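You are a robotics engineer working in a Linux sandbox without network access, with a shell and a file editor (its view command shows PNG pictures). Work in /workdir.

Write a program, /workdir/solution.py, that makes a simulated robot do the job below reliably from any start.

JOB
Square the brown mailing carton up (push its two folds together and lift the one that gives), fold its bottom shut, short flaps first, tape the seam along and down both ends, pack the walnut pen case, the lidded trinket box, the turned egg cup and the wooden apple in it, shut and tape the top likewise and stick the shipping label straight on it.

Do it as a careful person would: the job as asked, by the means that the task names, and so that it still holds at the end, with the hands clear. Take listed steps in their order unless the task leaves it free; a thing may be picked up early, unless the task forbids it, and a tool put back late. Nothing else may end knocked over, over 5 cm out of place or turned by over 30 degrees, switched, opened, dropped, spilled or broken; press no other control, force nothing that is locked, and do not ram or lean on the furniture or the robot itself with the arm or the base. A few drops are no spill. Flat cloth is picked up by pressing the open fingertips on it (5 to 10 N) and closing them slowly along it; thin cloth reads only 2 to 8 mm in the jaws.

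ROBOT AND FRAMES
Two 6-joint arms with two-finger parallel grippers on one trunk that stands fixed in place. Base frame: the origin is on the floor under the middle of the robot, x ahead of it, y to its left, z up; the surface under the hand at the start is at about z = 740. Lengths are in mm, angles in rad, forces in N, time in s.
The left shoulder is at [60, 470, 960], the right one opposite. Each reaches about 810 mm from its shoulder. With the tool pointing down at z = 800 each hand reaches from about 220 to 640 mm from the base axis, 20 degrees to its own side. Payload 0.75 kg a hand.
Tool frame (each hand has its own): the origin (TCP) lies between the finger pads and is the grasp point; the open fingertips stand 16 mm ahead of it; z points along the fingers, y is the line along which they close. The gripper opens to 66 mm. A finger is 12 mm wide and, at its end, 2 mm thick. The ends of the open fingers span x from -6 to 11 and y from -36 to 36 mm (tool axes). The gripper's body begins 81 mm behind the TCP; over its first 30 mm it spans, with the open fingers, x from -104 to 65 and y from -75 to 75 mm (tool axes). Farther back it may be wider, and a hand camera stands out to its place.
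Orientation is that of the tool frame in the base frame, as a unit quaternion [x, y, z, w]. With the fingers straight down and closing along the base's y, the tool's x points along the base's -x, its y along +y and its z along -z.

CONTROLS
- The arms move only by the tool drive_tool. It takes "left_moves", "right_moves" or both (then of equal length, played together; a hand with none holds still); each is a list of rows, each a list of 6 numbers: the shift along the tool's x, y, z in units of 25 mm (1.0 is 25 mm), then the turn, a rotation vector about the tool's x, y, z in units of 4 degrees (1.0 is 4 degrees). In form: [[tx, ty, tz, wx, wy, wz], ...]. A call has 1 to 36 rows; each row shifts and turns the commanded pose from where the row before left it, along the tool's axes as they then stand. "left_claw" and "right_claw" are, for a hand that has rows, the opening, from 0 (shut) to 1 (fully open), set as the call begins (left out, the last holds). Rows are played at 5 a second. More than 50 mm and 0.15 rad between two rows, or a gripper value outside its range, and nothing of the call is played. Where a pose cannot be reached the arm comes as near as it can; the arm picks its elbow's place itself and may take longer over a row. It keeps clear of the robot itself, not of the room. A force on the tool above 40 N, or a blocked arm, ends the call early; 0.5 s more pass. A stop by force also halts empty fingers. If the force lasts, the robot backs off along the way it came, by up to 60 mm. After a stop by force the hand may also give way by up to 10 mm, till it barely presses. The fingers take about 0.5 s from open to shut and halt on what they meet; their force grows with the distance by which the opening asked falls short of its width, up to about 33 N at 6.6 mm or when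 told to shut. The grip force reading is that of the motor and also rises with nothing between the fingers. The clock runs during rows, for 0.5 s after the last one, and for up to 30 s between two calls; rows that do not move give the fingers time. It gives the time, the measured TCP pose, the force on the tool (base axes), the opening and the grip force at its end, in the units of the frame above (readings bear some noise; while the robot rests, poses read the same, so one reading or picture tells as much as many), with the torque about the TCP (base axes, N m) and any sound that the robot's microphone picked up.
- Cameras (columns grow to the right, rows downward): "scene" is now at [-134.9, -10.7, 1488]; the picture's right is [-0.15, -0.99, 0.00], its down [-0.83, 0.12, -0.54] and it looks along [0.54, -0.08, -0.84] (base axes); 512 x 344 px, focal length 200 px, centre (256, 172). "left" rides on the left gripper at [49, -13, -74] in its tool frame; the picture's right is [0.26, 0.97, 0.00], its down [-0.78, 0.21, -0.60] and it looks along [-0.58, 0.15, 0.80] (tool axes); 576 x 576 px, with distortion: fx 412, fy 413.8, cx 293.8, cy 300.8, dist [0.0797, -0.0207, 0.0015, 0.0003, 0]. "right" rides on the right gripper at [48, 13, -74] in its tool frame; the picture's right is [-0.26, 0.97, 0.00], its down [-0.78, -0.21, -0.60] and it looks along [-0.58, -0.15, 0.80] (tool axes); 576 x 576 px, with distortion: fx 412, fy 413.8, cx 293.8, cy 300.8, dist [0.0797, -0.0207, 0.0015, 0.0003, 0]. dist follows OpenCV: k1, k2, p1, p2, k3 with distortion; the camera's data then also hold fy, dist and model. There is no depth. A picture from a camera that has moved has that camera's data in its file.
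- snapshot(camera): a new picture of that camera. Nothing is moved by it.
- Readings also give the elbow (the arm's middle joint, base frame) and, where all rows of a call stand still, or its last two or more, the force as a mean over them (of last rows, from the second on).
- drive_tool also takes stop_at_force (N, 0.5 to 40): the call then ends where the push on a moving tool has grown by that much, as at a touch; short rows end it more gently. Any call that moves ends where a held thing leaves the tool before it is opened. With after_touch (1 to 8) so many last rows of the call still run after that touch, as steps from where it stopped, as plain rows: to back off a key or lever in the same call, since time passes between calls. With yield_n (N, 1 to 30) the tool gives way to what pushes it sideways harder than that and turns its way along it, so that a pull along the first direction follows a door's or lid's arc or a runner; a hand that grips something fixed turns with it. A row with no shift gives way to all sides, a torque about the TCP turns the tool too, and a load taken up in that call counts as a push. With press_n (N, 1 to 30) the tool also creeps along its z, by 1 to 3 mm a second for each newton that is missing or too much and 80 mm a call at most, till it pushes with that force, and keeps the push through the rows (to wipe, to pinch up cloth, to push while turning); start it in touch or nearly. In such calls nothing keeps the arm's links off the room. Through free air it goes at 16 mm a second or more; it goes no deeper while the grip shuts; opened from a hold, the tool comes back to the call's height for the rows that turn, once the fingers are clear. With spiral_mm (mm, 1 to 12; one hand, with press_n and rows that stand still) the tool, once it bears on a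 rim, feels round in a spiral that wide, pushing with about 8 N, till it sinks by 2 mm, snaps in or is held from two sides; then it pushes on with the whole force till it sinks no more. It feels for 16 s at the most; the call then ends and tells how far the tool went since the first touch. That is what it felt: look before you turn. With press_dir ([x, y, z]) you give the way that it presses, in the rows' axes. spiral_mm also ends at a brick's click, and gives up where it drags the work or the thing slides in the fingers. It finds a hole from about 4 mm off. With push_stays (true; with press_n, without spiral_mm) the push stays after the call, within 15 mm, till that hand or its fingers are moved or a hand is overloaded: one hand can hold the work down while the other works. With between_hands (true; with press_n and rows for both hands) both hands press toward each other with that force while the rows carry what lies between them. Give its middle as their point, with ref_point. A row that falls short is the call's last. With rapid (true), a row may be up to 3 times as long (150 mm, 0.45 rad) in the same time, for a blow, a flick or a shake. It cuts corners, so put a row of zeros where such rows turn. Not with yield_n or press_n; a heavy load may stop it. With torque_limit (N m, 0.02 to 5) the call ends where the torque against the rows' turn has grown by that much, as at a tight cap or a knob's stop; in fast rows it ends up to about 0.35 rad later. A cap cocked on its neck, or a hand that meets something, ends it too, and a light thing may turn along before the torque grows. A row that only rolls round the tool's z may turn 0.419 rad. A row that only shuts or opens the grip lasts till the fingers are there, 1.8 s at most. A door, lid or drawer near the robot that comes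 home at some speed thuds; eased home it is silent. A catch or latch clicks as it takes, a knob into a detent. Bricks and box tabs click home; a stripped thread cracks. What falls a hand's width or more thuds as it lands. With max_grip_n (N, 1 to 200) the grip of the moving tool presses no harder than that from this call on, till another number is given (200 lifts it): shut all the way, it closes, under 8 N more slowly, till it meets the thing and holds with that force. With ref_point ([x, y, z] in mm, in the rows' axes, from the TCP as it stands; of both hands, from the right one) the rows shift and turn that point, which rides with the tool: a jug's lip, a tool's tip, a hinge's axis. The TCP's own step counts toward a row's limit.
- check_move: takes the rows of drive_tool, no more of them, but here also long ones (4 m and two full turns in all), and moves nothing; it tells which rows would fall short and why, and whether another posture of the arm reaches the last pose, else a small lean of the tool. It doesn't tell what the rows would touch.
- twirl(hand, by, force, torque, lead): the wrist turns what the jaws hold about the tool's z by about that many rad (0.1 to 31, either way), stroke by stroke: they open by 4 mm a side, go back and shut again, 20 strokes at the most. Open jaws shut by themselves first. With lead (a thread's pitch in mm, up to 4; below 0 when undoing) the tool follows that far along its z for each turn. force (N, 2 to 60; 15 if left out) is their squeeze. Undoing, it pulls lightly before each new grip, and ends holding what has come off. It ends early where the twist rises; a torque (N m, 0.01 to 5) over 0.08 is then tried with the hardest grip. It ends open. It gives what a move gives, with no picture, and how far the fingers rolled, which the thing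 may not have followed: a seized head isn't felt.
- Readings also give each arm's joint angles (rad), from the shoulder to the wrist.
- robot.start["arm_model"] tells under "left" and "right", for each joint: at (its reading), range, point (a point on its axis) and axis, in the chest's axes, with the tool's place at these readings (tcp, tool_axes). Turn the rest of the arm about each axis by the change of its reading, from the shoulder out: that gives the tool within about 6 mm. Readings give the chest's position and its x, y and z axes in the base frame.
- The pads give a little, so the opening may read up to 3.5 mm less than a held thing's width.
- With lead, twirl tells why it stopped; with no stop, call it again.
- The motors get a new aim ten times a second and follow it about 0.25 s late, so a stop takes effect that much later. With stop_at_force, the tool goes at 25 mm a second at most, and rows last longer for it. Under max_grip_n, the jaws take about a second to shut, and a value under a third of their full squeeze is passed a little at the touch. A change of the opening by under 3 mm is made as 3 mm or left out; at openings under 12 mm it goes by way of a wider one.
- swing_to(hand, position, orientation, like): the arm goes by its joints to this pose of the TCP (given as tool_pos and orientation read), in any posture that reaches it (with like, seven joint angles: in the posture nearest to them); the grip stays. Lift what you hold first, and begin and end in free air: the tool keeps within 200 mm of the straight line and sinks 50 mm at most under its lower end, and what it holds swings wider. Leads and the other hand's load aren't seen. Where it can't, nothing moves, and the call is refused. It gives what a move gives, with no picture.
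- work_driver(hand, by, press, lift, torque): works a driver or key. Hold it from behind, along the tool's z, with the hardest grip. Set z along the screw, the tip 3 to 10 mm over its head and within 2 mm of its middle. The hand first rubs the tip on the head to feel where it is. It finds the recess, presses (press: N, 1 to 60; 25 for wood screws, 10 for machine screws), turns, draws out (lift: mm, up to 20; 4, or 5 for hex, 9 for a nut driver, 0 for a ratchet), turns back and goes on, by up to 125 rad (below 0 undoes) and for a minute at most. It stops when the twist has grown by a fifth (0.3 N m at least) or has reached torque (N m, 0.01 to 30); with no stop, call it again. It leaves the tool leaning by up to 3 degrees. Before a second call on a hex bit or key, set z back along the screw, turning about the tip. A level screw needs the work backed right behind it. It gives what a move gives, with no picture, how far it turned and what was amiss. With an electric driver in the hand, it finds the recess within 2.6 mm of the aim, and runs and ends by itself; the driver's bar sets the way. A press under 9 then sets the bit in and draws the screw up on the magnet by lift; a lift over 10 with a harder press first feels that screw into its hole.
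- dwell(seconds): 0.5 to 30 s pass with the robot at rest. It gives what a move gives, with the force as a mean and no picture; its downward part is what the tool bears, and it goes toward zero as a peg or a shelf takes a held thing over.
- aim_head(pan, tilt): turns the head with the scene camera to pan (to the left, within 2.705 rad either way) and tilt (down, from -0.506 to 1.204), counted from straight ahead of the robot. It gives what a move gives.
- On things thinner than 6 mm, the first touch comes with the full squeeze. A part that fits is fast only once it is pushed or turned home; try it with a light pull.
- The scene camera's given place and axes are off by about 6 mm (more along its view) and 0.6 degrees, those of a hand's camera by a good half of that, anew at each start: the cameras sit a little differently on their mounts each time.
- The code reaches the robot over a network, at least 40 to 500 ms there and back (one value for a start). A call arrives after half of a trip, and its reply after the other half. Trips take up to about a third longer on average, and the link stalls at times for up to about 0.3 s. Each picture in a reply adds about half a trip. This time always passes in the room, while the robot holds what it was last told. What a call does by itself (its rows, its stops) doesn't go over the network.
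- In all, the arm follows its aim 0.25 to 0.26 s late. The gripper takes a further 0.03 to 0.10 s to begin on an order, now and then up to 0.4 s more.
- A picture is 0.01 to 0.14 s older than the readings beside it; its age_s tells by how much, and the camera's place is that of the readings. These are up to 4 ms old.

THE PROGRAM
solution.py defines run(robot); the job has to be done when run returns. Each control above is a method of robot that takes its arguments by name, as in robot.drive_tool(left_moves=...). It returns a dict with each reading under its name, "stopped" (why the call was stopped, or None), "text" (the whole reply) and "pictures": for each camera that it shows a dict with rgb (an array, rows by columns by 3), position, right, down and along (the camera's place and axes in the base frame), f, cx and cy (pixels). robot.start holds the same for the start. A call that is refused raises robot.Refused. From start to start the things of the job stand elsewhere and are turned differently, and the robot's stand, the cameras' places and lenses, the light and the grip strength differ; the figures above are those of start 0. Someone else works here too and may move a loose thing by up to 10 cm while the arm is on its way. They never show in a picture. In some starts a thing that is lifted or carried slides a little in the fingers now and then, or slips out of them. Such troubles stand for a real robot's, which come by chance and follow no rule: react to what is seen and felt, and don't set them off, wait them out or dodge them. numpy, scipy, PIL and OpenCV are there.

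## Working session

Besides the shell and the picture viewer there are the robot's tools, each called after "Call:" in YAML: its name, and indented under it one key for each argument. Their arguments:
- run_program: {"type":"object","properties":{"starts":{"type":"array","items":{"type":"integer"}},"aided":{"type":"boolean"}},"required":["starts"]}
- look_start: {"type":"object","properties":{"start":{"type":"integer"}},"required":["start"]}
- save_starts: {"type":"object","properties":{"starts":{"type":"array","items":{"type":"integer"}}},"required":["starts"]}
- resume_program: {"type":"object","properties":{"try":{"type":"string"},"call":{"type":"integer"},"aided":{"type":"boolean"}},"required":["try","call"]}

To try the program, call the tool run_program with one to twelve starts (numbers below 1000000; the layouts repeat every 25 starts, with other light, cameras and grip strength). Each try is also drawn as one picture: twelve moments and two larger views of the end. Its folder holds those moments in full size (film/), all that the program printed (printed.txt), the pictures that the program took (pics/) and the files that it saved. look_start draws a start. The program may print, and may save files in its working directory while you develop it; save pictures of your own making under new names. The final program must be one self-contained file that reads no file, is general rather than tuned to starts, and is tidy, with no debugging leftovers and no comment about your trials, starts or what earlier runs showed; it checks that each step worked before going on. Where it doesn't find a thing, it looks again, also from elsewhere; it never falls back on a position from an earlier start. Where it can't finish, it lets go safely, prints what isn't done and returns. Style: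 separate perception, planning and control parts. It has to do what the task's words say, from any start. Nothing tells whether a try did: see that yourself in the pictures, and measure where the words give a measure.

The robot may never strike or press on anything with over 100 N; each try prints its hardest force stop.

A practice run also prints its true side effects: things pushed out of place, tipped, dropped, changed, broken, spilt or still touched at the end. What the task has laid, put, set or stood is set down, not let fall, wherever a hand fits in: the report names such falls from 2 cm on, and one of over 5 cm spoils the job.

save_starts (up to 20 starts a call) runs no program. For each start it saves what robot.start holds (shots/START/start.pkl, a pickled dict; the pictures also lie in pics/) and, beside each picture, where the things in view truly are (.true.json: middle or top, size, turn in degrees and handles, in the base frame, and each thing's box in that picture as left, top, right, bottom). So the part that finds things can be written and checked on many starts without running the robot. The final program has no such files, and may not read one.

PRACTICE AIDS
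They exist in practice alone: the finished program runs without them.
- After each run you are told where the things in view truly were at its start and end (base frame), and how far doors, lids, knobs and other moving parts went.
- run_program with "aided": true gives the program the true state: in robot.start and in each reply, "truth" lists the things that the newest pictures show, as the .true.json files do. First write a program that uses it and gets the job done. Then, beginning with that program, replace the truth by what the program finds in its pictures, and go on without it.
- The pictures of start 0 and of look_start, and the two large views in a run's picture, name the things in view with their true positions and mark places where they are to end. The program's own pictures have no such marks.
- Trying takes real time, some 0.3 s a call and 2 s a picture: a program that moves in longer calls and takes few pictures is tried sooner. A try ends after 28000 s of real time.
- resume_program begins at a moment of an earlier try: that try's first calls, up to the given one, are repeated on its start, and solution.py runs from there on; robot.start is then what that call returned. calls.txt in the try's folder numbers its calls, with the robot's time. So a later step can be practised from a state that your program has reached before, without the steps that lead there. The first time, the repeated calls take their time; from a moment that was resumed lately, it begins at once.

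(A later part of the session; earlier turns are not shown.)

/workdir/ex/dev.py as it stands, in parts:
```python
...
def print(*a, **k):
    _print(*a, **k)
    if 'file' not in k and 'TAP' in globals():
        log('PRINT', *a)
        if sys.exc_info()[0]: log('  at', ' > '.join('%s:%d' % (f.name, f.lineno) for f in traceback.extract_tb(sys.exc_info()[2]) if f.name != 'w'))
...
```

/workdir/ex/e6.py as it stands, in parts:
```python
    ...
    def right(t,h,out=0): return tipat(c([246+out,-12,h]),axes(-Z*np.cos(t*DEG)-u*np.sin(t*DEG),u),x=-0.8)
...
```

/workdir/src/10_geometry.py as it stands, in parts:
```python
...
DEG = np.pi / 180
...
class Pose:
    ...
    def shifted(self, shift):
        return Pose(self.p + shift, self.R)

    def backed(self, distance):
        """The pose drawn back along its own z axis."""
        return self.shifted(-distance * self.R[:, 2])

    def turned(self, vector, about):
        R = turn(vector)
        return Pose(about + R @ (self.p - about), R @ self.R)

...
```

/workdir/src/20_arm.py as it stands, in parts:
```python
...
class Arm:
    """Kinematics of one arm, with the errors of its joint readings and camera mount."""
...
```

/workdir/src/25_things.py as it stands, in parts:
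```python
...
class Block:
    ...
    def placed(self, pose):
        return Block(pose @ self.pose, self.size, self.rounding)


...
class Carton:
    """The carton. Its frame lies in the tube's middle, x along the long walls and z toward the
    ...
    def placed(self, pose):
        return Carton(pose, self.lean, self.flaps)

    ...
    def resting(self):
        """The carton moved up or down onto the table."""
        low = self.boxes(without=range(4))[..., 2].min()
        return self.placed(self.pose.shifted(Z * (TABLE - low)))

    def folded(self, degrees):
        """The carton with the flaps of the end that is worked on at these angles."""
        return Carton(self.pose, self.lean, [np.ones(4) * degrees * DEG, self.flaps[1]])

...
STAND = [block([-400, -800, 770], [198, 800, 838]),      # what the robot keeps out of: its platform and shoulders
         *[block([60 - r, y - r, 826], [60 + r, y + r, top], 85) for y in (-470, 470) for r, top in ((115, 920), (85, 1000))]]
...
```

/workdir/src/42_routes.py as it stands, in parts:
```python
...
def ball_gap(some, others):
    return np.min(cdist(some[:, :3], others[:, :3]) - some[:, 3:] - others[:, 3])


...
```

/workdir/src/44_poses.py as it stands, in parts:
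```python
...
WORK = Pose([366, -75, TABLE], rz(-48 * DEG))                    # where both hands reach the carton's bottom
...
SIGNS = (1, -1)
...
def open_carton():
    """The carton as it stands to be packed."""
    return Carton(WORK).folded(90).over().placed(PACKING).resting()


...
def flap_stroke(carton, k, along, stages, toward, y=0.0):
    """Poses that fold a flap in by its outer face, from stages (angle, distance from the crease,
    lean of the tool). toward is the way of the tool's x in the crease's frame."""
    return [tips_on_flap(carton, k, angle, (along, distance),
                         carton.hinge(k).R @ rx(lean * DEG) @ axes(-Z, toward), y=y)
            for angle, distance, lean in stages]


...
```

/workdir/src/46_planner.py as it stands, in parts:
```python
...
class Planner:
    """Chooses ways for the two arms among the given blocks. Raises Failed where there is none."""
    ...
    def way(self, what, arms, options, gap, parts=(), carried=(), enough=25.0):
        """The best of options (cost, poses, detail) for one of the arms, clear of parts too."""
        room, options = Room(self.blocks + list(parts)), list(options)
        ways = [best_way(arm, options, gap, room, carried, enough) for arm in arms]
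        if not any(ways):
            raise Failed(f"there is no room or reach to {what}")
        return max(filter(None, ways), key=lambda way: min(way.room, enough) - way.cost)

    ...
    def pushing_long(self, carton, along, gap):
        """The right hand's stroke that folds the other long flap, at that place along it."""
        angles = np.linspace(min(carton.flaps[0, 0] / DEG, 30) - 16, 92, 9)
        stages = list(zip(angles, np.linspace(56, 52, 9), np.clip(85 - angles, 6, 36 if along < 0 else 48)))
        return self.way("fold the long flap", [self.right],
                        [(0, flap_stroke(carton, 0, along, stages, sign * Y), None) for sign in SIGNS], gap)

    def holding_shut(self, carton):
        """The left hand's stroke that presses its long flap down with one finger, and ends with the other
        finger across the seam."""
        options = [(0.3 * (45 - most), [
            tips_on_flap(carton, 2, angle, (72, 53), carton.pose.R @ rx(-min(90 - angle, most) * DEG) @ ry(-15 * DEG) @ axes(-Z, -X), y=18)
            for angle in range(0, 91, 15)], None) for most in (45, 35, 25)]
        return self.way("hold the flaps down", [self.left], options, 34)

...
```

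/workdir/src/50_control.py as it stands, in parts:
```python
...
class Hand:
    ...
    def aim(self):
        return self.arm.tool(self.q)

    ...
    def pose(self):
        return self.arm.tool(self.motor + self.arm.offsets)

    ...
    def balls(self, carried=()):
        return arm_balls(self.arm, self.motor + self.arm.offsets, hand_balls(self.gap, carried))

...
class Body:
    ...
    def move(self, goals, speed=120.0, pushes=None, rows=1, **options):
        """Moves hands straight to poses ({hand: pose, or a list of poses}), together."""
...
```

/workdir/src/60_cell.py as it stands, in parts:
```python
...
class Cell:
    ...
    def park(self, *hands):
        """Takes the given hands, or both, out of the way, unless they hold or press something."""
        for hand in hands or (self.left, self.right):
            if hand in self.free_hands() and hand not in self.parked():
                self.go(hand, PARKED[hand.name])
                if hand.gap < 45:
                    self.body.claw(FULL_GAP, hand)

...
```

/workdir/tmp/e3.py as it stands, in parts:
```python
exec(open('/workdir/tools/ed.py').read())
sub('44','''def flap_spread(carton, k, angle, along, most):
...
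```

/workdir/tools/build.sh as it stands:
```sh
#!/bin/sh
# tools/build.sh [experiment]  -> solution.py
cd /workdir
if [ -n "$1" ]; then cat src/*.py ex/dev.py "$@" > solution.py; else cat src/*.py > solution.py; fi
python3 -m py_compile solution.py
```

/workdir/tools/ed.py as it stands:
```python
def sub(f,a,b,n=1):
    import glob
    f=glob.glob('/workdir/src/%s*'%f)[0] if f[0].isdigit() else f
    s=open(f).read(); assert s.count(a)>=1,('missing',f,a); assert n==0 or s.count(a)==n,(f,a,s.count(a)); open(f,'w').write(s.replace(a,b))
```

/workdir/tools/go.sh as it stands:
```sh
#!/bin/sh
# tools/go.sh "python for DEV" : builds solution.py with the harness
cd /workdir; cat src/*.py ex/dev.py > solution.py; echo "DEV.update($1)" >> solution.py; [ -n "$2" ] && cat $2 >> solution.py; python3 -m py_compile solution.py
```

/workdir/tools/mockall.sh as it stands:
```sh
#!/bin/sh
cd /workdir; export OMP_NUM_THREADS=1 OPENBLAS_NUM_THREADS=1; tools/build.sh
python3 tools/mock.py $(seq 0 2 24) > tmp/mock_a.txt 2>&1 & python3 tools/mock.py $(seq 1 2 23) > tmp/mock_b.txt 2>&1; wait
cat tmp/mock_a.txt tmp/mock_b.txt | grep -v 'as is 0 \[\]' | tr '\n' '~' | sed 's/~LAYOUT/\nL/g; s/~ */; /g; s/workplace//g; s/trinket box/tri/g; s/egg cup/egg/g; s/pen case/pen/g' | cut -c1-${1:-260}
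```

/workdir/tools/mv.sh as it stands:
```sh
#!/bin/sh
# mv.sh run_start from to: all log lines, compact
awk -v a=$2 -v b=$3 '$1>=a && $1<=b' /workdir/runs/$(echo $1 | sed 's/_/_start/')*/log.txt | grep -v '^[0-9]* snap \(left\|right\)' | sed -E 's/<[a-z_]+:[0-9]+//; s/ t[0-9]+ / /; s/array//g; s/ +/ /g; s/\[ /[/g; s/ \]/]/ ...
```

```bash
cd /workdir && WHY="fold the long flap" python3 tools/mock.py 6 2>&1 | tail -5 | cut -c1-420; cat > tmp/t1.py <<'E'
exec(compile(''.join(open(f).read() for f in sorted(__import__('glob').glob('/workdir/src/*.py'))),'s','exec'))
np.set_printoptions(precision=2, suppress=True, linewidth=220)
pl=Planner(Arm('left'),Arm('right'),STAND)
for nm,c in (('work',Carton(WORK).resting()),('pack',open_carton())):
  for dx,dy,dyaw in ((0,0,0),(-20,0,0),(20,0,0),(0,20,0),(0,-20,0),(0,0,10),(0,0,-10),(-30,-30,0),(-40,-50,-10),(30,30,0)):
    cc=c.placed(c.pose.turned(dyaw*DEG*Z,c.pose.p).shifted([dx,dy,0])).folded(np.array([40,88,40,88]))
    out=[]
    for along in (68,50):
        try: w=pl.pushing_long(cc,along,44); out.append('%3.0f'%w.room)
        except Failed: out.append('  -'); w=None
        try: h=pl.holding_shut(cc); out.append('%3.0f'%h.room)
        except Failed: out.append('  -'); h=None
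        out.append('gap %s'%[round(ball_gap(w.balls[-1],b)) for b in h.balls] if w and h else '')
    print(nm,dx,dy,dyaw,*out)
E
python3 tmp/t1.py
```

```text
   HIT arms -5 hold_shut:2592<tape:2827
   WHY fold the long flap 2 [(-101, 0), (60, -470), (60, -470), (60, 470), (60, 470), (976, 0), (632, 80), (598, 80), (351, -557), (468, -511), (547, -548)]
      right sp8 q5 0.1 b0/28 81 low162 | sp6 q5 0.1 b0/28 82 low159 | sp3 q5 0.1 b0/28 82 low154 | sp7 q5 0.1 b0/28 96 low165 | sp-12 q5 0.3 b2/37 97 low184 | sp-14 q5 0.6 b2/37 90 low200 | sp-15 q5 0.8 b2/37 82 low203 | sp-16 q5 1.0 b2/37 76 low199 | sp-16 q5 1.0 b2/37 75 low190
      right sp16 q5 0.1 b2/37 105 low170 | sp13 q5 0.1 b2/37 104 low167 | sp8 q5 0.1 b2/37 102 low162 | sp133 q5 0.1 b2/37 100 low168 | sp164 q5 0.4 b2/37 96 low178 | sp151 q5 0.6 b2/37 89 low185 | sp134 q5 0.9 b2/37 81 low190 | sp122 q5 1.0 b2/37 74 low189 | sp123 q5 1.0 b2/37 73 low180
  FAILED fold the top shut : there is no room or reach to fold the long flap @ <lambda>:2779 > fold_flaps:2551 > pin_flap:2561 > pushing_long:1462 > way:13 > way:1339
work 0 0 0   8  60 gap [79, 71, 65, 59, 44, 37, 14]  12  60 gap [65, 57, 50, 43, 29, 19, 7]
work -20 0 0  10  60 gap [79, 71, 65, 59, 44, 37, 14]  16  60 gap [65, 57, 50, 43, 29, 19, 7]
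work 20 0 0   8  60 gap [79, 71, 65, 59, 44, 37, 14]  10  60 gap [65, 57, 50, 43, 29, 19, 7]
work 0 20 0  12  60 gap [79, 71, 65, 59, 44, 37, 14]  17  60 gap [65, 57, 50, 43, 29, 19, 7]
work 0 -20 0   5  60 gap [79, 71, 65, 59, 44, 37, 14]   8  60 gap [65, 57, 50, 43, 29, 19, 7]
work 0 0 10  21  60 gap [79, 71, 65, 59, 44, 37, 14]  15  60 gap [65, 57, 50, 43, 29, 19, 7]
work 0 0 -10  33  60 gap [88, 80, 73, 67, 52, 45, 17]  41  60 gap [76, 66, 59, 53, 36, 28, 10]
work -30 -30 0   7  60 gap [79, 71, 65, 59, 44, 37, 14]  12  60 gap [65, 57, 50, 43, 29, 19, 7]
work -40 -50 -10  30  60 gap [88, 80, 73, 67, 52, 45, 17]  40  60 gap [76, 66, 59, 53, 36, 28, 10]
work 30 30 0  13  60 gap [79, 71, 65, 59, 44, 37, 14]  16  60 gap [65, 57, 50, 43, 29, 19, 7]
pack 0 0 0   -  60    -  60 
pack -20 0 0   -  60    -  60 
pack 20 0 0   -  60    -  60 
pack 0 20 0   -  60    -  60 
pack 0 -20 0   -  59    -  59 
pack 0 0 10  11  60 gap [79, 71, 65, 59, 44, 37, 14]   3  60 gap [76, 66, 59, 53, 36, 28, 10]
pack 0 0 -10  14  57 gap [79, 71, 65, 59, 44, 37, 14]  22  57 gap [65, 57, 50, 43, 29, 19, 7]
pack -30 -30 0   -  59    -  59 
pack -40 -50 -10   8  57 gap [79, 71, 65, 59, 44, 37, 14]  18  57 gap [65, 57, 50, 43, 29, 19, 7]
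pack 30 30 0   -  60    -  60 
```

```bash
cd /workdir && cat src/*.py | sed -n 2592p; python3 - <<'E'
exec(open('tools/ed.py').read())
sub('46','''        angles = np.linspace(min(carton.flaps[0, 0] / DEG, 30) - 16, 92, 9)
        stages = list(zip(angles, np.linspace(56, 52, 9), np.clip(85 - angles, 6, 36 if along < 0 else 48)))
        return self.way("fold the long flap", [self.right],
                        [(0, flap_stroke(carton, 0, along, stages, sign * Y), None) for sign in SIGNS], gap)''','''        angles, options = np.linspace(min(carton.flaps[0, 0] / DEG, 30) - 16, 92, 9), []
        for most, sign in itertools.product((36, 28, 20), SIGNS):
            stages = zip(angles, np.linspace(56, 52, 9), np.clip(85 - angles, 6, most))
            options.append((0.8 * (36 - most), flap_stroke(carton, 0, along, stages, sign * Y), None))
        return self.way("fold the long flap", [self.right], options, gap)''')
E
sed -i "s/out.append('%3.0f'%w.room)/out.append('%3.0f c%.0f'%(w.room,w.cost))/; s/for along in (68,50)/for along in (68,-55)/" tmp/t1.py; python3 tmp/t1.py
```

```text
    body.move({right: right.aim.backed(70)}, 60, pushes={right: 0 * Z})
work 0 0 0  60 c0  60 gap [79, 71, 65, 59, 44, 37, 14]  47 c0  60 gap [14, 2, -7, -14, -27, -22, -25]
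work -20 0 0  60 c0  60 gap [79, 71, 65, 59, 44, 37, 14]  55 c0  60 gap [14, 2, -7, -14, -27, -22, -25]
work 20 0 0  60 c0  60 gap [79, 71, 65, 59, 44, 37, 14]  39 c0  60 gap [14, 2, -7, -14, -27, -22, -25]
work 0 20 0  60 c0  60 gap [79, 71, 65, 59, 44, 37, 14]  51 c0  60 gap [14, 2, -7, -14, -27, -22, -25]
work 0 -20 0  60 c0  60 gap [79, 71, 65, 59, 44, 37, 14]  43 c0  60 gap [14, 2, -7, -14, -27, -22, -25]
work 0 0 10  60 c0  60 gap [79, 71, 65, 59, 44, 37, 14]  60 c0  60 gap [-4, -16, -20, -18, -27, -33, -42]
work 0 0 -10  33 c0  60 gap [88, 80, 73, 67, 52, 45, 17]  60 c0  60 gap [14, 2, -7, -14, -27, -22, -25]
work -30 -30 0  60 c0  60 gap [79, 71, 65, 59, 44, 37, 14]  53 c0  60 gap [14, 2, -7, -14, -27, -22, -25]
work -40 -50 -10  30 c0  60 gap [88, 80, 73, 67, 52, 45, 17]  60 c0  60 gap [14, 2, -7, -14, -27, -22, -25]
work 30 30 0  60 c0  60 gap [79, 71, 65, 59, 44, 37, 14]  42 c0  60 gap [14, 2, -7, -14, -27, -22, -25]
pack 0 0 0  23 c0  60 gap [79, 71, 65, 59, 44, 37, 14]  41 c0  60 gap [14, 2, -7, -14, -27, -22, -25]
pack -20 0 0  21 c0  60 gap [79, 71, 65, 59, 44, 37, 14]  47 c0  60 gap [14, 2, -7, -14, -27, -22, -25]
pack 20 0 0  27 c0  60 gap [79, 71, 65, 59, 44, 37, 14]  33 c0  60 gap [14, 2, -7, -14, -27, -22, -25]
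pack 0 20 0  27 c0  60 gap [79, 71, 65, 59, 44, 37, 14]  45 c0  60 gap [14, 2, -7, -14, -27, -22, -25]
pack 0 -20 0  21 c0  59 gap [79, 71, 65, 59, 44, 37, 14]  36 c0  59 gap [14, 2, -7, -14, -27, -22, -25]
pack 0 0 10  36 c0  60 gap [79, 71, 65, 59, 44, 37, 14]  27 c0  60 gap [-4, -16, -20, -18, -27, -33, -42]
pack 0 0 -10  26 c0  57 gap [88, 80, 73, 67, 52, 45, 17]  60 c0  57 gap [14, 2, -7, -14, -27, -22, -25]
pack -30 -30 0  55 c6  59 gap [79, 71, 65, 59, 44, 37, 14]  41 c0  59 gap [14, 2, -7, -14, -27, -22, -25]
pack -40 -50 -10  23 c0  57 gap [79, 71, 65, 59, 44, 37, 14]  60 c0  57 gap [14, 2, -7, -14, -27, -22, -25]
pack 30 30 0  35 c0  60 gap [79, 71, 65, 59, 44, 37, 14]  36 c0  60 gap [14, 2, -7, -14, -27, -22, -25]
```

```bash
cd /workdir && python3 - <<'E'
exec(open('tools/ed.py').read())
sub('64','''    body.move({right: right.aim.backed(70)}, 60, pushes={right: 0 * Z})
    cell.park(right)''','''    outward = cell.carton.pose.R[:, 0]
    body.move({right: [right.aim.shifted(22 * Z + 4 * outward), right.aim.shifted(70 * Z + 50 * outward)]}, 60,
              pushes={right: 0 * Z})
    cell.park(right)''')
E
(timeout 570 tools/mockall.sh 250 2>&1 | sed 's/rake ([^)]*); //g' | cut -c1-260 | tail -70)
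```

```text
LAYOUT 0;  [(428, -185, -87)] ['tri', 'apple', 'pen', 'egg'] 8s; OK calls 607 pics 115 t 1149 cpu 22
L 2;  [(420, -61, -96), (390, -140, -96)] ['apple', 'egg'] 7s; OK calls 630 pics 135 t 1175 cpu 27
L 4;  as is 0 ['tri', 'apple', 'egg'] 1s; OK calls 600 pics 116 t 1140 cpu 15
L 6;  as is 0 ['tri', 'apple', 'egg'] 1s; OK calls 616 pics 130 t 1158 cpu 18
L 8;  [(389, -164, -83), (390, -110, -83)] ['tri', 'apple', 'pen', 'egg'] 3s; OK calls 615 pics 118 t 1145 cpu 17
L 10;  [(390, -110, -80)] ['tri', 'apple'] 1s; OK calls 593 pics 118 t 1114 cpu 15
L 12;  [(416, -96, -87)] ['apple', 'egg'] 1s; OK calls 630 pics 137 t 1194 cpu 19
L 14;  as is 0 ['apple', 'egg'] 1s; OK calls 607 pics 129 t 1149 cpu 17
L 16;  [(397, -251, -80)] ['tri', 'apple', 'pen', 'egg'] 3s; OK calls 601 pics 115 t 1132 cpu 18
L 18;  [(364, -152, -98), (378, -140, -98)] ['tri', 'apple', 'pen', 'egg'] 3s; OK calls 642 pics 132 t 1235 cpu 32
L 20;  as is 0 ['tri', 'apple', 'pen', 'egg'] 1s; OK calls 591 pics 112 t 1117 cpu 15
L 22;  [(390, -215, -89)] ['tape gun', 'tri', 'apple', 'pen', 'egg'] 4s; HIT right fixture -1 lay_gun:2215<put_aside:2284; HIT right fixture -5 lay_gun:2219<put_aside:2284; HIT right fixture 0 take_gun:2207<tape:2832; HIT right fixture -1 lay_gun:221
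L 24;  as is 0 ['tri', 'apple', 'egg'] 1s; HIT right label -7 move_item:2168<<genexpr>:2277; HIT right label -5 begin:1977<put_down:2174; OK calls 596 pics 120 t 1138 cpu 17
L 1;  [(409, -176, -87)] ['tri', 'apple', 'pen'] 6s; OK calls 634 pics 137 t 1205 cpu 27
L 3;  [(370, -106, -80), (390, -155, -80)] ['tape gun', 'apple', 'egg'] 12s; OK calls 629 pics 127 t 1182 cpu 32
L 5;  [(393, -197, -82)] ['tri', 'apple', 'pen'] 4s; OK calls 592 pics 114 t 1105 cpu 19
L 7;  [(385, -261, -84), (390, -200, -84)] ['tri', 'apple', 'pen', 'egg'] 6s; OK calls 616 pics 118 t 1153 cpu 21
L 9;  [(390, -170, -95)] ['tri', 'apple', 'egg'] 4s; OK calls 603 pics 119 t 1139 cpu 20
L 11;  [(417, -290, -80), (402, -200, -80)] ['tri', 'apple', 'pen', 'egg'] 6s; OK calls 616 pics 118 t 1157 cpu 22
L 13;  [(402, -140, -94)] ['tri', 'apple', 'egg'] 3s; OK calls 621 pics 128 t 1180 cpu 21
L 15;  [(382, -118, -90)] ['tri', 'apple', 'egg'] 3s; OK calls 601 pics 123 t 1117 cpu 19
L 17;  as is 0 ['tri', 'apple', 'pen'] 1s; OK calls 578 pics 111 t 1082 cpu 14
L 19;  [(402, -155, -82)] ['tape gun', 'tri', 'egg'] 5s; OK calls 638 pics 133 t 1217 cpu 27
L 21;  as is 0 ['tri', 'apple', 'egg'] 1s; OK calls 604 pics 121 t 1146 cpu 16
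L 23;  [(392, -139, -91), (402, -110, -91)] ['apple', 'pen', 'egg'] 4s; OK calls 599 pics 117 t 1110 cpu 16; 
```

```bash
cd /workdir && tools/go.sh "tries=3"
```

```text
(no output)
```

Call:
run_program:
  starts: [0,4,8,10]
  aided: true

```text
start 0: the program ran to its end; ended at 1394 s after 837 calls; force stops 0; side effects: order carton back bottom is still touched; tape gun is still touched; picture: runs/071_start0/film.png
truly, at the start (base frame, mm): walnut pen case middle [636.0, -228.0, 753.0], turned 27.0 degrees; brown mailing carton inside top [409.0, -170.0, 813.0], turned -115.0 degrees; lidded trinket box middle [300.0, 0.0, 761.0], turned -50.0 degrees; turned egg cup middle [515.0, -1.0, 761.0], turned 166.0 degrees; wooden apple middle [427.0, 49.0, 760.0], turned -76.0 degrees; shipping label middle [596.0, 50.0, 815.0], turned -96.0 degrees; brown mailing carton left bottom flap middle [389.0, -123.0, 748.0], turned to 0.0 degrees (shut 90.0, open 0.0); brown mailing carton front bottom flap middle [371.0, -153.0, 742.0], turned to 0.0 degrees (shut 90.0, open 0.0); brown mailing carton back bottom flap middle [312.0, -280.0, 751.0], turned to 0.0 degrees (shut 90.0, open 0.0); brown mailing carton back wall middle [390.0, -316.0, 751.0], turned to 178.0 degrees (shut 90.0, open 0.0); brown mailing carton left wall middle [464.0, -157.0, 748.0], turned to 2.0 degrees (shut 90.0, open 0.0); label feeder middle [629.0, 46.0, 777.0], turned -96.0 degrees; brown mailing carton back top flap middle [468.0, -353.0, 751.0], turned to 0.0 degrees (shut 90.0, open 0.0); brown mailing carton front top flap middle [527.0, -226.0, 742.0], turned to 0.0 degrees (shut 90.0, open 0.0); brown mailing carton left top flap middle [539.0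, -192.0, 748.0], turned to 0.0 degrees (shut 90.0, open 0.0)
truly, at the end (base frame, mm): brown mailing carton middle [294.0, -133.0, 861.0], turned -52.0 degrees; walnut pen case middle [358.0, -515.0, 753.0], turned -9.0 degrees; brown mailing carton inside top [351.0, -89.0, 906.0], turned -52.0 degrees; shipping label middle [596.0, 50.0, 815.0], turned -96.0 degrees; brown mailing carton back bottom flap middle [378.0, -65.0, 912.0], turned to 90.0 degrees (shut 90.0, open 0.0); red tape gun middle [238.0, 66.0, 1075.0], turned -52.0 degrees; brown mailing carton left bottom flap middle [307.0, -32.0, 908.0], turned to 89.7 degrees (shut 90.0, open 0.0); brown mailing carton back wall middle [406.0, -43.0, 861.0], turned to 89.2 degrees (shut 90.0, open 0.0); brown mailing carton left wall middle [284.0, -4.0, 861.0], turned to 90.8 degrees (shut 90.0, open 0.0); brown mailing carton front bottom flap middle [322.0, -111.0, 912.0], turned to 90.0 degrees (shut 90.0, open 0.0); brown mailing carton front top flap middle [295.0, -132.0, 775.0], turned to 1.9 degrees (shut 90.0, open 0.0); label feeder middle [629.0, 46.0, 777.0], turned -96.0 degrees
truly, parts that move: brown mailing carton left bottom flap turns from 90 (shut) to 0 (open) degrees: 0 at the start, 0 to 93.2 on the way, 89.7 at the end; brown mailing carton front bottom flap turns from 90 (shut) to 0 (open) degrees: 0 at the start, -1.7 to 90.4 on the way, 90 at the end; brown mailing carton back bottom flap turns from 90 (shut) to 0 (open) degrees: 0 at the start, -2 to 90.3 on the way, 90 at the end; brown mailing carton back wall turns from 90 (shut) to 0 (open) degrees: 178 at the start, 45 to 178 on the way, 89.2 at the end; brown mailing carton left wall turns from 90 (shut) to 0 (open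) degrees: 2 at the start, 2 to 135 on the way, 90.8 at the end; brown mailing carton back top flap turns from 90 (shut) to 0 (open) degrees: 0 at the start, -1.1 to 9.7 on the way, -0.9 at the end; brown mailing carton front top flap turns from 90 (shut) to 0 (open) degrees: 0 at the start, -3.2 to 3.6 on the way, 1.9 at the end; brown mailing carton left top flap turns from 90 (shut) to 0 (open) degrees: 0 at the start, 0 to 0 on the way, 0 at the end
Trouble with the step 'tape the bottom': the tape isn't on all of the seam.
failed at call 474
Trouble with the step 'tape the bottom': the left arm can't pass [ 413.   37. 1001.].
failed at call 583
Trouble with the step 'tape the bottom': the left arm can't pass [ 412.   36. 1001.].
failed at call 709
Trouble with the step 'tape the bottom': the left arm can't pass [ 412.   36. 1001.].
failed at call 837
ended at call 837

start 4: the program ran to its end; ended at 1984 s after 1140 calls; force stops 0; side effects: order carton front top is still touched; tape gun is still touched; picture: runs/071_start4/film.png
truly, at the start (base frame, mm): brown mailing carton middle [405.0, -150.0, 742.0], turned -90.0 degrees; walnut pen case middle [667.0, -227.0, 753.0], turned -71.0 degrees; brown mailing carton inside top [360.0, -150.0, 813.0], turned -90.0 degrees; lidded trinket box middle [514.0, 12.0, 761.0], turned -66.0 degrees; turned egg cup middle [420.0, 12.0, 761.0], turned 89.0 degrees; wooden apple middle [360.0, 170.0, 760.0], turned -154.0 degrees; shipping label middle [598.0, 80.0, 815.0], turned -90.0 degrees; brown mailing carton front bottom flap middle [319.0, -150.0, 742.0], turned to 0.0 degrees (shut 90.0, open 0.0); brown mailing carton back bottom flap middle [319.0, -290.0, 751.0], turned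 to 0.0 degrees (shut 90.0, open 0.0); brown mailing carton back wall middle [405.0, -290.0, 751.0], turned to 178.0 degrees (shut 90.0, open 0.0); brown mailing carton left bottom flap middle [323.0, -115.0, 748.0], turned to 0.0 degrees (shut 90.0, open 0.0); brown mailing carton left wall middle [405.0, -115.0, 748.0], turned to 2.0 degrees (shut 90.0, open 0.0); brown mailing carton front top flap middle [491.0, -150.0, 742.0], turned to 0.0 degrees (shut 90.0, open 0.0); brown mailing carton back top flap middle [491.0, -290.0, 751.0], turned to 0.0 degrees (shut 90.0, open 0.0); brown mailing carton left top flap middle [487.0, -115.0, 748.0], turned to 0.0 degrees (shut 90.0, open 0.0); red tape gun middle [434.0, -526.0, 769.0], turned 10.0 degrees
truly, at the end (base frame, mm): brown mailing carton middle [419.0, -49.0, 792.0], turned -46.0 degrees; brown mailing carton front top flap middle [393.0, -74.0, 843.0], turned to 90.3 degrees (shut 90.0, open 0.0); brown mailing carton left top flap middle [315.0, -47.0, 839.0], turned to 90.0 degrees (shut 90.0, open 0.0); red tape gun middle [233.0, 48.0, 904.0], turned -43.0 degrees; brown mailing carton left wall middle [291.0, -20.0, 792.0], turned to 92.2 degrees (shut 90.0, open 0.0); brown mailing carton back top flap middle [337.0, -120.0, 843.0], turned to 90.2 degrees (shut 90.0, open 0.0); brown mailing carton back wall middle [312.0, -145.0, 792.0], turned to 87.8 degrees (shut 90.0, open 0.0); brown mailing carton right wall middle [439.0, -174.0, 792.0], turned to 92.2 degrees (shut 90.0, open 0.0); label feeder middle [631.0, 80.0, 777.0], turned -90.0 degrees
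truly, parts that move: brown mailing carton front bottom flap turns from 90 (shut) to 0 (open) degrees: 0 at the start, -1.1 to 90.4 on the way, 90 at the end; brown mailing carton back bottom flap turns from 90 (shut) to 0 (open) degrees: 0 at the start, -0.6 to 90.3 on the way, 90 at the end; brown mailing carton back wall turns from 90 (shut) to 0 (open) degrees: 178 at the start, 45 to 178 on the way, 87.8 at the end; brown mailing carton left bottom flap turns from 90 (shut) to 0 (open) degrees: 0 at the start, 0 to 94.9 on the way, 89.7 at the end; brown mailing carton left wall turns from 90 (shut) to 0 (open) degrees: 2 at the start, 2 to 135 on the way, 92.2 at the end; brown mailing carton front top flap turns from 90 (shut) to 0 (open) degrees: 0 at the start, -119 to 90.3 on the way, 90.3 at the end; brown mailing carton back top flap turns from 90 (shut) to 0 (open) degrees: 0 at the start, -121.2 to 90.4 on the way, 90.2 at the end; brown mailing carton left top flap turns from 90 (shut) to 0 (open) degrees: 0 at the start, 0 to 103 on the way, 90 at the end
Trouble with the step 'tape the top': the tape has torn.
failed at call 841
Trouble with the step 'tape the top': the tape has torn.
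failed at call 961
Trouble with the step 'tape the top': a move was stopped (stopped in row 7 (right hand): the held thing left the tool; the commanded pose is now the measured one).
failed at call 1034
Trouble with the step 'tape the top': the tape has torn.
failed at call 1140
ended at call 1140

start 8: the program ran to its end; ended at 1743 s after 898 calls; force stops 0; side effects: none; picture: runs/071_start8/film.png
truly, at the start (base frame, mm): brown mailing carton middle [381.0, -166.0, 742.0], turned -73.0 degrees; walnut pen case middle [608.0, -129.0, 753.0], turned -177.0 degrees; brown mailing carton inside top [338.0, -179.0, 813.0], turned -73.0 degrees; lidded trinket box middle [348.0, 94.0, 761.0], turned 77.0 degrees; turned egg cup middle [297.0, 12.0, 761.0], turned -122.0 degrees; wooden apple middle [465.0, 20.0, 760.0], turned 117.0 degrees; shipping label middle [610.0, 31.0, 815.0], turned -84.0 degrees; brown mailing carton back bottom flap middle [338.0, -325.0, 751.0], turned to 0.0 degrees (shut 90.0, open 0.0); brown mailing carton front bottom flap middle [298.0, -191.0, 742.0], turned to 0.0 degrees (shut 90.0, open 0.0); brown mailing carton back wall middle [421.0, -300.0, 751.0], turned to 178.0 degrees (shut 90.0, open 0.0); brown mailing carton left bottom flap middle [292.0, -156.0, 748.0], turned to 0.0 degrees (shut 90.0, open 0.0); brown mailing carton left wall middle [371.0, -132.0, 748.0], turned to 2.0 degrees (shut 90.0, open 0.0); brown mailing carton left top flap middle [450.0, -109.0, 748.0], turned to 0.0 degrees (shut 90.0, open 0.0); brown mailing carton back top flap middle [504.0, -275.0, 751.0], turned to 0.0 degrees (shut 90.0, open 0.0); brown mailing carton front top flap middle [464.0, -141.0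, 742.0], turned to 0.0 degrees (shut 90.0, open 0.0); label feeder middle [643.0, 34.0, 777.0], turned -84.0 degrees
truly, at the end (base frame, mm): brown mailing carton middle [293.0, -124.0, 861.0], turned -53.0 degrees; walnut pen case middle [528.0, -608.0, 753.0], turned -15.0 degrees; brown mailing carton inside top [350.0, -81.0, 906.0], turned -53.0 degrees; lidded trinket box middle [330.0, -606.0, 761.0], turned -44.0 degrees; turned egg cup middle [572.0, -445.0, 761.0], turned -63.0 degrees; wooden apple middle [271.0, -456.0, 760.0], turned -48.0 degrees; shipping label middle [610.0, 31.0, 815.0], turned -84.0 degrees; red tape gun middle [421.0, -498.0, 769.0], turned 14.0 degrees; brown mailing carton right bottom flap middle [390.0, -137.0, 908.0], turned to 89.9 degrees (shut 90.0, open 0.0); brown mailing carton left bottom flap middle [307.0, -20.0, 908.0], turned to 89.9 degrees (shut 90.0, open 0.0)
truly, parts that move: brown mailing carton back bottom flap turns from 90 (shut) to 0 (open) degrees: 0 at the start, -0.1 to 90.3 on the way, 90.3 at the end; brown mailing carton front bottom flap turns from 90 (shut) to 0 (open) degrees: 0 at the start, -0.2 to 90.3 on the way, 90.2 at the end; brown mailing carton back wall turns from 90 (shut) to 0 (open) degrees: 178 at the start, 45 to 178 on the way, 87.7 at the end; brown mailing carton left bottom flap turns from 90 (shut) to 0 (open) degrees: 0 at the start, 0 to 93.8 on the way, 89.9 at the end; brown mailing carton left wall turns from 90 (shut) to 0 (open) degrees: 2 at the start, 2 to 135 on the way, 92.3 at the end; brown mailing carton left top flap turns from 90 (shut) to 0 (open) degrees: 0 at the start, 0 to 0 on the way, -0 at the end; brown mailing carton back top flap turns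 from 90 (shut) to 0 (open) degrees: 0 at the start, -1.2 to 7.3 on the way, -0.2 at the end; brown mailing carton front top flap turns from 90 (shut) to 0 (open) degrees: 0 at the start, -1.3 to 5.1 on the way, 1.4 at the end
Trouble with the step 'tape the bottom': the tape isn't on all of the seam.
failed at call 465
Trouble with the step 'tape the bottom': the tape isn't on all of the seam.
failed at call 609
Trouble with the step 'tape the bottom': the tape has torn.
failed at call 747
Trouble with the step 'tape the bottom': the tape isn't on all of the seam.
failed at call 898
ended at call 898

start 10: the program ran to its end; ended at 1634 s after 1045 calls; force stops 0; side effects: order carton back top is still touched; order carton front top is still touched; picture: runs/071_start10/film.png
truly, at the start (base frame, mm): walnut pen case middle [657.0, -160.0, 753.0], turned -100.0 degrees; brown mailing carton inside top [329.0, -156.0, 813.0], turned -80.0 degrees; lidded trinket box middle [325.0, 135.0, 761.0], turned -115.0 degrees; turned egg cup middle [635.0, 125.0, 761.0], turned -127.0 degrees; wooden apple middle [493.0, 60.0, 760.0], turned 128.0 degrees; shipping label middle [589.0, 12.0, 815.0], turned -98.0 degrees; brown mailing carton back wall middle [397.0, -287.0, 751.0], turned to 178.0 degrees (shut 90.0, open 0.0); brown mailing carton back top flap middle [482.0, -272.0, 751.0], turned to 0.0 degrees (shut 90.0, open 0.0); brown mailing carton back bottom flap middle [312.0, -301.0, 751.0], turned to 0.0 degrees (shut 90.0, open 0.0); brown mailing carton left wall middle [368.0, -114.0, 748.0], turned to 2.0 degrees (shut 90.0, open 0.0); brown mailing carton front top flap middle [459.0, -134.0, 742.0], turned to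 0.0 degrees (shut 90.0, open 0.0); brown mailing carton left top flap middle [449.0, -100.0, 748.0], turned to 0.0 degrees (shut 90.0, open 0.0); brown mailing carton front bottom flap middle [288.0, -163.0, 742.0], turned to 0.0 degrees (shut 90.0, open 0.0); brown mailing carton left bottom flap middle [286.0, -128.0, 748.0], turned to 0.0 degrees (shut 90.0, open 0.0); red tape gun middle [454.0, -483.0, 769.0], turned 19.0 degrees; vane hub middle [650.0, 565.0, 753.0], turned -90.0 degrees
truly, at the end (base frame, mm): brown mailing carton middle [419.0, -52.0, 792.0], turned -49.0 degrees; shipping label middle [589.0, 12.0, 815.0], turned -98.0 degrees; brown mailing carton left top flap middle [315.0, -44.0, 839.0], turned to 89.8 degrees (shut 90.0, open 0.0); brown mailing carton left wall middle [293.0, -17.0, 792.0], turned to 92.0 degrees (shut 90.0, open 0.0); brown mailing carton back top flap middle [334.0, -119.0, 843.0], turned to 90.1 degrees (shut 90.0, open 0.0); brown mailing carton front top flap middle [392.0, -75.0, 843.0], turned to 90.1 degrees (shut 90.0, open 0.0); brown mailing carton back wall middle [307.0, -142.0, 792.0], turned to 88.0 degrees (shut 90.0, open 0.0); label feeder middle [622.0, 8.0, 777.0], turned -98.0 degrees; red tape gun middle [660.0, -233.0, 801.0], turned 156.0 degrees
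truly, parts that move: brown mailing carton back wall turns from 90 (shut) to 0 (open) degrees: 178 at the start, 45 to 178 on the way, 88 at the end; brown mailing carton back top flap turns from 90 (shut) to 0 (open) degrees: 0 at the start, -122.7 to 90.3 on the way, 90.1 at the end; brown mailing carton back bottom flap turns from 90 (shut) to 0 (open) degrees: 0 at the start, -1.1 to 90.1 on the way, 89.9 at the end; brown mailing carton left wall turns from 90 (shut) to 0 (open) degrees: 2 at the start, 2 to 135 on the way, 92 at the end; brown mailing carton front top flap turns from 90 (shut) to 0 (open) degrees: 0 at the start, -117.9 to 90.3 on the way, 90.1 at the end; brown mailing carton left top flap turns from 90 (shut) to 0 (open) degrees: 0 at the start, 0 to 101.1 on the way, 89.8 at the end; brown mailing carton front bottom flap turns from 90 (shut) to 0 (open) degrees: 0 at the start, -2 to 90.4 on the way, 90 at the end; brown mailing carton left bottom flap turns from 90 (shut) to 0 (open) degrees: 0 at the start, 0 to 93.1 on the way, 89.7 at the end
Trouble with the step 'tape the top': the tape isn't on all of the seam.
failed at call 848
Trouble with the step 'tape the top': there is no room or reach to tape the seam.
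failed at call 904
Trouble with the step 'tape the top': a move was stopped (stopped in row 8 (right hand): the held thing left the tool; the commanded pose is now the measured one).
failed at call 978
Trouble with the step 'tape the top': a move was stopped (out of reach).
failed at call 1045
ended at call 1045
```

```bash
cd /workdir; for s in 0 4 8 10; do echo == $s; grep -E "STEP|PRINT" runs/071_start$s/log.txt | cut -c1-100 | grep -v "failed at" | sed -n '5,7p;14,17p'; done; W=130 tools/mv.sh 071_0 355 474 | grep -v "settle\|SIGHT\|snap scene" | sed 's/TEXT heard: //' 
```

```text
== 0
246 STEP 4 fold the bottom shut t443
344 STEP 5 tape the bottom t574
474 PRINT Trouble with the step 'tape the bottom': the tape isn't on all of the seam.
== 4
188 STEP 4 fold the bottom shut t365
280 STEP 5 tape the bottom t499
409 STEP 6 tip the carton over t745
623 STEP 13 raise the flaps t1118
663 STEP 14 fold the top shut t1186
755 STEP 15 tape the top t1323
841 PRINT Trouble with the step 'tape the top': the tape has torn.
== 8
239 STEP 4 fold the bottom shut t477
326 STEP 5 tape the bottom t616
465 PRINT Trouble with the step 'tape the bottom': the tape isn't on all of the seam.
== 10
183 STEP 4 fold the bottom shut t312
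273 STEP 5 tape the bottom t426
407 STEP 6 tip the carton over t648
603 STEP 13 raise the flaps t953
640 STEP 14 fold the top shut t1011
734 STEP 15 tape the top t1129
848 PRINT Trouble with the step 'tape the top': the tape isn't on all of the seam.
355 trace:1881| l [314 -3 972] lag [-4 -1 -2] F [2 2 0] push [-1 0 3] gap 34
356 trace:1881| l [309 -8 967] lag [-4 -1 -2] F [2 3 0] push [-2 0 2] gap 34
357 trace:1881| l [302 -13 956] lag [-1 0 1] F [1 5 5] push [-3 0 0] gap 34
358 trace:1881| l [298 -16 949] lag [-1 0 1] F [1 6 3] push [-3 1 0] gap 34
359 trace:1881| l [294 -19 943] lag [-0 0 0] F [1 4 4] push [-4 1 1] gap 34
360 trace:1881| l [289 -22 934] lag [2 1 0] F [0 6 3] push [-4 1 1] gap 34
361 trace:1881| l [288 -23 930] lag [2 1 1] F [0 5 3] push [-3 2 2] gap 34
362 trace:1881| l [288 -23 930] lag [2 1 1] F [0 4 3] push [-3 2 2] gap 34
363 hold_shut:2583| l [287 -23 930] lag [2 1 1] F [-1 4 14] push [-0 -0 -12] gap 34
364 trace:1881| l [293 -22 930] lag [6 0 1] F [-7 10 16] push [0 0 -10] gap 34| r [377 -136 930] lag [3 -1 -1] F [-4 -3 10] push [
365 trace:1881| l [304 -21 929] lag [5 -0 1] F [-8 10 16] push [2 -0 -10] gap 34| r [388 -135 929] lag [2 -1 -0] F [-5 -2 9] push 
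366 trace:1881| l [314 -22 929] lag [4 1 2] F [-6 8 13] push [3 -2 -10] gap 34| r [399 -136 929] lag [1 0 -0] F [-5 -3 9] push [1 
367 trace:1881| l [314 -22 929] lag [3 1 2] F [-7 7 12] push [4 -2 -10] gap 34| r [399 -136 929] lag [0 0 -0] F [-5 -2 7] push [2 
368 trace:1881| l [315 -22 929] lag [2 0 2] F [-6 3 11] push [5 -2 -10] gap 34| r [400 -136 929] lag [-0 0 -0] F [-4 -1 6] push [2
369 hold_shut:2591| l [316 -22 929] lag [2 1 2] F [-1 1 15] push [-0 -0 -12] gap 34| r [400 -136 929] lag [-0 0 -0] F [-1 0 10] pu
370 hold_shut:2594| r [434 -174 999] lag [-0 0 -0] F [0 0 -2] gap 43
371 park:1996| r [312 -473 1181] lag [1 3 2] F [2 -1 3] gap 43
372 claw:1903| r [311 -473 1180] lag [1 2 2] F [3 -1 2] gap 66
374 TRACK hold_shut:2597 [363 -78 861] yaw -49 lean 90 [90 90 90 90] err [0 -0 0] spread 0 yaw 0 0s
375 WAY take the tape gun room 23 cost 6 right
377 begin:1977| r [487 -565 875] lag [2 -1 3] F [1 0 2] gap 49
379 WAY take the tape gun room 22 cost 6 right
380 begin:1977| r [491 -566 878] lag [-1 -0 0] F [0 0 0] gap 49
381 take_gun:2201| r [488 -565 801] lag [2 -1 2] F [1 0 2] gap 49
386 take_gun:2203| r [489 -567 766] lag [1 1 2] F [1 0 2] gap 49
391 claw:1903| r [489 -566 769] lag [1 -0 -0] F [4 -1 0] gap 21
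392 take_gun:2207| r [497 -614 901] lag [0 -1 6] F [1 0 -6] gap 21
392 WAY tape the seam room 34 cost 6 right
393 begin:1977| r [665 -519 1050] lag [-0 2 9] F [6 -1 -6] gap 21
395 begin:1977| r [508 -255 1022] lag [3 0 8] F [4 1 -6] gap 21
398 TRACK __init__:2613 [364 -78 861] yaw -49 lean 90 [90 90 90 90] err [2 0 0] spread 1 yaw 0 0s
400 HELD (([0 , 0 , 0]), ([-0 , -0, 0])) 1s
400 WAY tape the seam room 34 cost 6 right
401 up_far_wall:2643| l [311 -25 929] lag [6 4 1] F [-3 1 15] push [-0 -0 -16] gap 34
402 roll:2638| r [444 -179 862] lag [3 1 3] F [-4 0 -3] push [-0 -0 -0] gap 21
403 roll:2638| r [444 -177 863] lag [1 1 0] F [-3 -1 -2] push [0 0 0] gap 21
404 roll:2638| r [443 -173 863] lag [1 -0 -1] F [-1 -1 -2] push [1 1 0] gap 21
405 rip
405 roll:2638| r [440 -170 862] lag [1 -0 -0] F [7 -6 -5] push [-2 7 -0] gap 21
406 roll:2638| r [440 -170 862] lag [1 -0 -0] F [8 -5 -6] push [-1 7 -0] gap 21
407 roll:2638| r [440 -170 863] lag [1 -0 4] F [7 -4 -8] push [-0 7 -0] gap 21
408 roll:2638| r [439 -170 870] lag [2 -0 6] F [7 -5 -9] push [-0 7 0] gap 21
409 rip
409 roll:2638| r [440 -169 887] lag [1 -1 -0] F [7 -3 -8] push [0 7 1] gap 21
410 rip
410 roll:2638| r [440 -169 896] lag [1 -1 -3] F [6 -3 -8] push [1 6 1] gap 21
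411 roll:2638| r [439 -168 902] lag [2 -2 -0] F [6 -2 -7] push [1 6 1] gap 21
412 roll:2638| r [439 -167 909] lag [2 -3 0] F [7 -2 -6] push [1 7 0] gap 21
413 rip
413 shift:2630| r [424 -149 927] lag [13 -16 -10] F [4 2 -5] push [2 6 2] gap 21
414 shift:2630| r [410 -139 926] lag [10 -6 -0] F [3 1 -2] push [3 5 -4] gap 21
415 rip
415 roll:2638| r [414 -142 924] lag [4 -1 1] F [2 0 0] push [5 5 -8] gap 21
416 roll:2638| r [416 -143 925] lag [2 -0 1] F [0 0 -2] push [7 5 -8] gap 21
417 shift:2630| r [418 -144 925] lag [0 1 0] F [0 0 -2] push [7 6 -8] gap 21
418 along_seam:2667| l [316 -21 955] lag [1 0 6] F [0 -1 -2] gap 34
418 WAY hold the carton room 44 cost 0 left
419 begin:1977| l [375 10 943] lag [0 0 9] F [-6 4 -1] gap 40
421 along_seam:2670| l [375 10 927] lag [1 -0 0] F [1 0 9] gap 40
422 along_seam:2671| l [375 10 927] lag [1 -0 0] F [-1 3 19] push [-0 -0 -18] gap 40
423 roll:2638| r [419 -142 926] lag [-0 -1 -0] F [-2 -3 1] push [7 7 -8] gap 21
424 roll:2638| r [418 -140 926] lag [0 -3 -0] F [-1 -4 3] push [7 6 -8] gap 21
425 roll:2638| r [413 -137 926] lag [-4 5 -0] F [-1 -4 1] push [6 5 -8] gap 21
426 rip
426 roll:2638| r [391 -108 926] lag [-2 1 0] F [0 -4 2] push [5 6 -8] gap 21
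427 rip
427 roll:2638| r [371 -85 925] lag [-3 2 0] F [-1 -3 2] push [5 6 -8] gap 21
428 rip
428 roll:2638| r [349 -57 925] lag [-2 -0 0] F [0 -4 2] push [4 6 -8] gap 21
429 rip
429 roll:2638| r [330 -33 925] lag [-3 -0 0] F [0 -3 2] push [3 5 -8] gap 21
430 rip
430 roll:2638| r [307 -9 924] lag [-1 0 1] F [0 -4 4] push [2 4 -8] gap 21
431 rip
431 roll:2638| r [300 -2 924] lag [-1 0 1] F [1 -5 1] push [1 4 -6] gap 21
432 roll:2638| r [290 10 919] lag [1 -3 1] F [0 -4 -4] push [1 4 0] gap 21
433 roll:2638| r [285 16 914] lag [0 -1 0] F [1 -5 -2] push [1 3 1] gap 21
434 roll:2638| r [286 16 903] lag [-0 -1 0] F [0 -4 -3] push [1 2 1] gap 21
435 rip
435 roll:2638| r [288 13 901] lag [-1 0 -3] F [-4 5 -2] push [4 -3 1] gap 21
436 rip
436 roll:2638| r [288 12 889] lag [-1 0 -1] F [-4 4 -2] push [4 -3 0] gap 21
437 rip
437 roll:2638| r [287 10 876] lag [-1 3 1] F [-3 3 -2] push [4 -3 -0] gap 21
438 roll:2638| r [288 11 869] lag [-1 2 -1] F [-3 5 -2] push [4 -3 0] gap 21
439 roll:2638| r [288 10 857] lag [-1 2 0] F [-2 2 -2] push [4 -3 -0] gap 21
440 roll:2638| r [291 9 853] lag [-5 4 4] F [-3 8 -7] push [3 -2 -0] gap 22
441 roll:2638| r [293 7 857] lag [-6 5 0] F [-1 8 -6] push [3 -2 1] gap 22
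442 snap
442 roll:2638| r [290 10 862] lag [-4 3 -4] F [-3 8 -4] push [2 -3 1] gap 22
443 down_near_wall:2694| r [255 48 868] lag [-0 3 3] F [0 -3 -3] gap 22
444 lay:2705| r [217 95 1102] lag [0 0 9] F [0 2 -7] gap 22
445 lay:2706| l [374 9 927] lag [1 0 0] F [0 1 7] gap 40
446 lay:2707| l [415 44 995] lag [0 -1 5] F [-6 5 -1] gap 40
447 park:1996| l [331 325 1186] lag [0 0 1] F [3 0 2] gap 40
448 claw:1903| l [331 326 1185] lag [0 -0 2] F [3 0 2] gap 66
448 WAY take the tape gun room 22 cost 6 right
449 lay_gun:2215| r [387 100 1066] lag [-1 3 7] F [-2 -3 -2] gap 21
451 lay_gun:2215| r [496 -618 901] lag [1 2 6] F [-5 4 -4] gap 21
456 HELD (([-0, 0 , 0]), ([-0 , -0, 0])) 0s
457 lay_gun:2219| r [495 -571 798] lag [2 2 1] F [5 -1 -6] gap 21
458 lay_gun:2221| r [487 -569 770] lag [3 2 -1] F [4 -2 -1] gap 21
459 lay_gun:2223| r [487 -569 770] lag [3 2 -1] F [4 -1 -2] gap 21
460 claw:1903| r [487 -569 770] lag [3 2 -1] F [3 -1 -1] gap 49
461 lay_gun:2225| r [487 -567 877] lag [3 1 1] F [-1 -1 -3] gap 49
463 park:1996| r [311 -472 1182] lag [1 1 1] F [0 0 -1] gap 49
466 TRACK check_tape:2713 [356 -82 861] yaw -50 lean 90 [90 90 90 90] err [1 3 0] spread 0 yaw -0 0s
467 begin:1977| l [200 118 1031] lag [1 -2 3] F [0 -2 1] gap 66
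470 park:1996| l [333 324 1184] lag [-1 0 3] F [-3 0 -2] gap 66
471 begin:1977| r [499 -291 1028] lag [1 3 5] F [-5 0 0] gap 65
474 park:1996| r [310 -472 1181] lag [2 2 2] F [2 -1 3] gap 65
474 PRINT Trouble with the step 'tape the bottom': the tape isn't on all of the seam.
474 at attempt:2849 > tape:2836 > check_tape:2722
474 PRINT failed at call 474
```

```bash
cd /workdir && cat tools/rp.py tmp/v1.py; grep -n "snap \(left\|right\)" runs/071_start0/log.txt | awk -F: '{print $2}' | awk '$1>455 && $1<480'; for s in 8 10; do grep "snap \(left\|right\)\|PRINT Tr" runs/071_start$s/log.txt | grep -B2 "isn't on" | cut -c1-60; done
```

```text
"""offline replay: exec this, then replay(run, call[, frm]) -> JOB, VIEWS{n: view}, STATE{n: (things, carton)}. old=True uses the run's own code"""
import glob,os,sys,copy
os.makedirs('/workdir/tmp/rp',exist_ok=True); os.chdir('/workdir/tmp/rp'); sys.path.append('/workdir/tools'); from mont import mont
SRC=os.environ.get('OLD')
exec(compile(open(glob.glob('/workdir/runs/%03d_*/solution.py'%int(SRC.split('_')[0]))[0]).read().split('\nDEV.update')[0] if SRC else ''.join(open(f).read() for f in sorted(glob.glob('/workdir/src/*.py'))+['/workdir/ex/dev.py']),'/workdir/solution.py','exec'))
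VIEWS,STATE={},{}
def _v(r,t,e,*a): VIEWS[TAP.n]=r; STATE[TAP.n]=(dict(JOB.cell.things),copy.deepcopy(JOB.cell.carton),dict(TAP.T)) if 'JOB' in globals() else None
wrap_(Eyes,'view',_v)
class Dead:
    class Refused(Exception): pass
    def __getattr__(s,k): raise Ended
def replay(src,call,frm=None):
    DEV.update(src=src,call=call,frm=call if frm is None else frm); run(Dead())
def draw(view,solids=(),col=(0,255,0),im=None,hidden=True,crop=None,z=None):
    z=z or (1 if view.hand else 3)
    if im is None:
        im=(255*(view.rgb[...,::-1]/255.)**.7).astype(np.uint8).copy()
        if hidden: im[view.hidden>0,2]=np.minimum(im[view.hidden>0,2].astype(int)+40,255)
        im=cv2.resize(im,None,fx=z,fy=z,interpolation=cv2.INTER_CUBIC)
    for s in solids:
        if np.min((s-view.pose.p)@view.pose.R[:,2])>20: cv2.polylines(im,[cv2.convexHull((((view.project(thickened(s))+.5)*z-.5)*8).astype(np.int32))],True,col,1,cv2.LINE_AA,3)
    return im
def around(im,view,p,r,z=None):
    z=z or (1 if view.hand else 3); u,v=(view.project(p)*z).astype(int); im=cv2.copyMakeBorder(im,r,r,r,r,0); return im[v:v+2*r,u:u+2*r]
def out(ims,cols=3,scale=1): mont(ims,'/workdir/tmp/m.png',cols,scale)
exec(open('/workdir/tools/rp.py').read())
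ims=[]
R=records('67_2')
for n in (603,623,625,629,632,634):
    name,a,rep=R[n]
    im=unpacked(rep)['pictures'][a['camera']]['rgb'][...,::-1]
    if a['camera']=='scene': im=cv2.resize(im[40:232,160:352],(576,576))
    ims.append((255*(im/255.)**.7).astype(np.uint8))
out(ims,3,0.6)
456 snap left 
465 snap left 
466 snap right rbf=90
469 snap left bbf=90 btf=1 bw=89 fbf=90 ftf=1 lbf=90 ltf=0 lw=91 rbf=90
473 snap right bbf=90 bw=89 fbf=90 ftf=1 lbf=90 rbf=90 rtf=0 rw=91
478 snap left lbf=90 rbf=90
479 snap right lbf=90 rbf=90
460 snap left bbf=90 btf=2 bw=88 fbf=90 ftf=0 lbf=90 ltf=-0 
464 snap right bbf=90 bw=88 fbf=90 ftf=0 lbf=90 rbf=90 rtf=0
465 PRINT Trouble with the step 'tape the bottom': the tape 
--
603 snap left bbf=90 btf=0 bw=88 fbf=90 ftf=2 lbf=90 ltf=-0 
608 snap right bbf=90 bw=88 fbf=90 ftf=2 lbf=90 rbf=90 rtf=0
609 PRINT Trouble with the step 'tape the bottom': the tape 
--
894 snap left bbf=90 btf=-0 bw=88 fbf=90 ftf=1 lbf=90 ltf=-0
897 snap right bbf=90 bw=88 fbf=90 ftf=1 lbf=90 rbf=90 rtf=0
898 PRINT Trouble with the step 'tape the bottom': the tape 
845 snap right 
847 snap left btf=90 bw=88 ftf=90 ltf=90 lw=92 rtf=90 rw=92
848 PRINT Trouble with the step 'tape the top': the tape isn
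```

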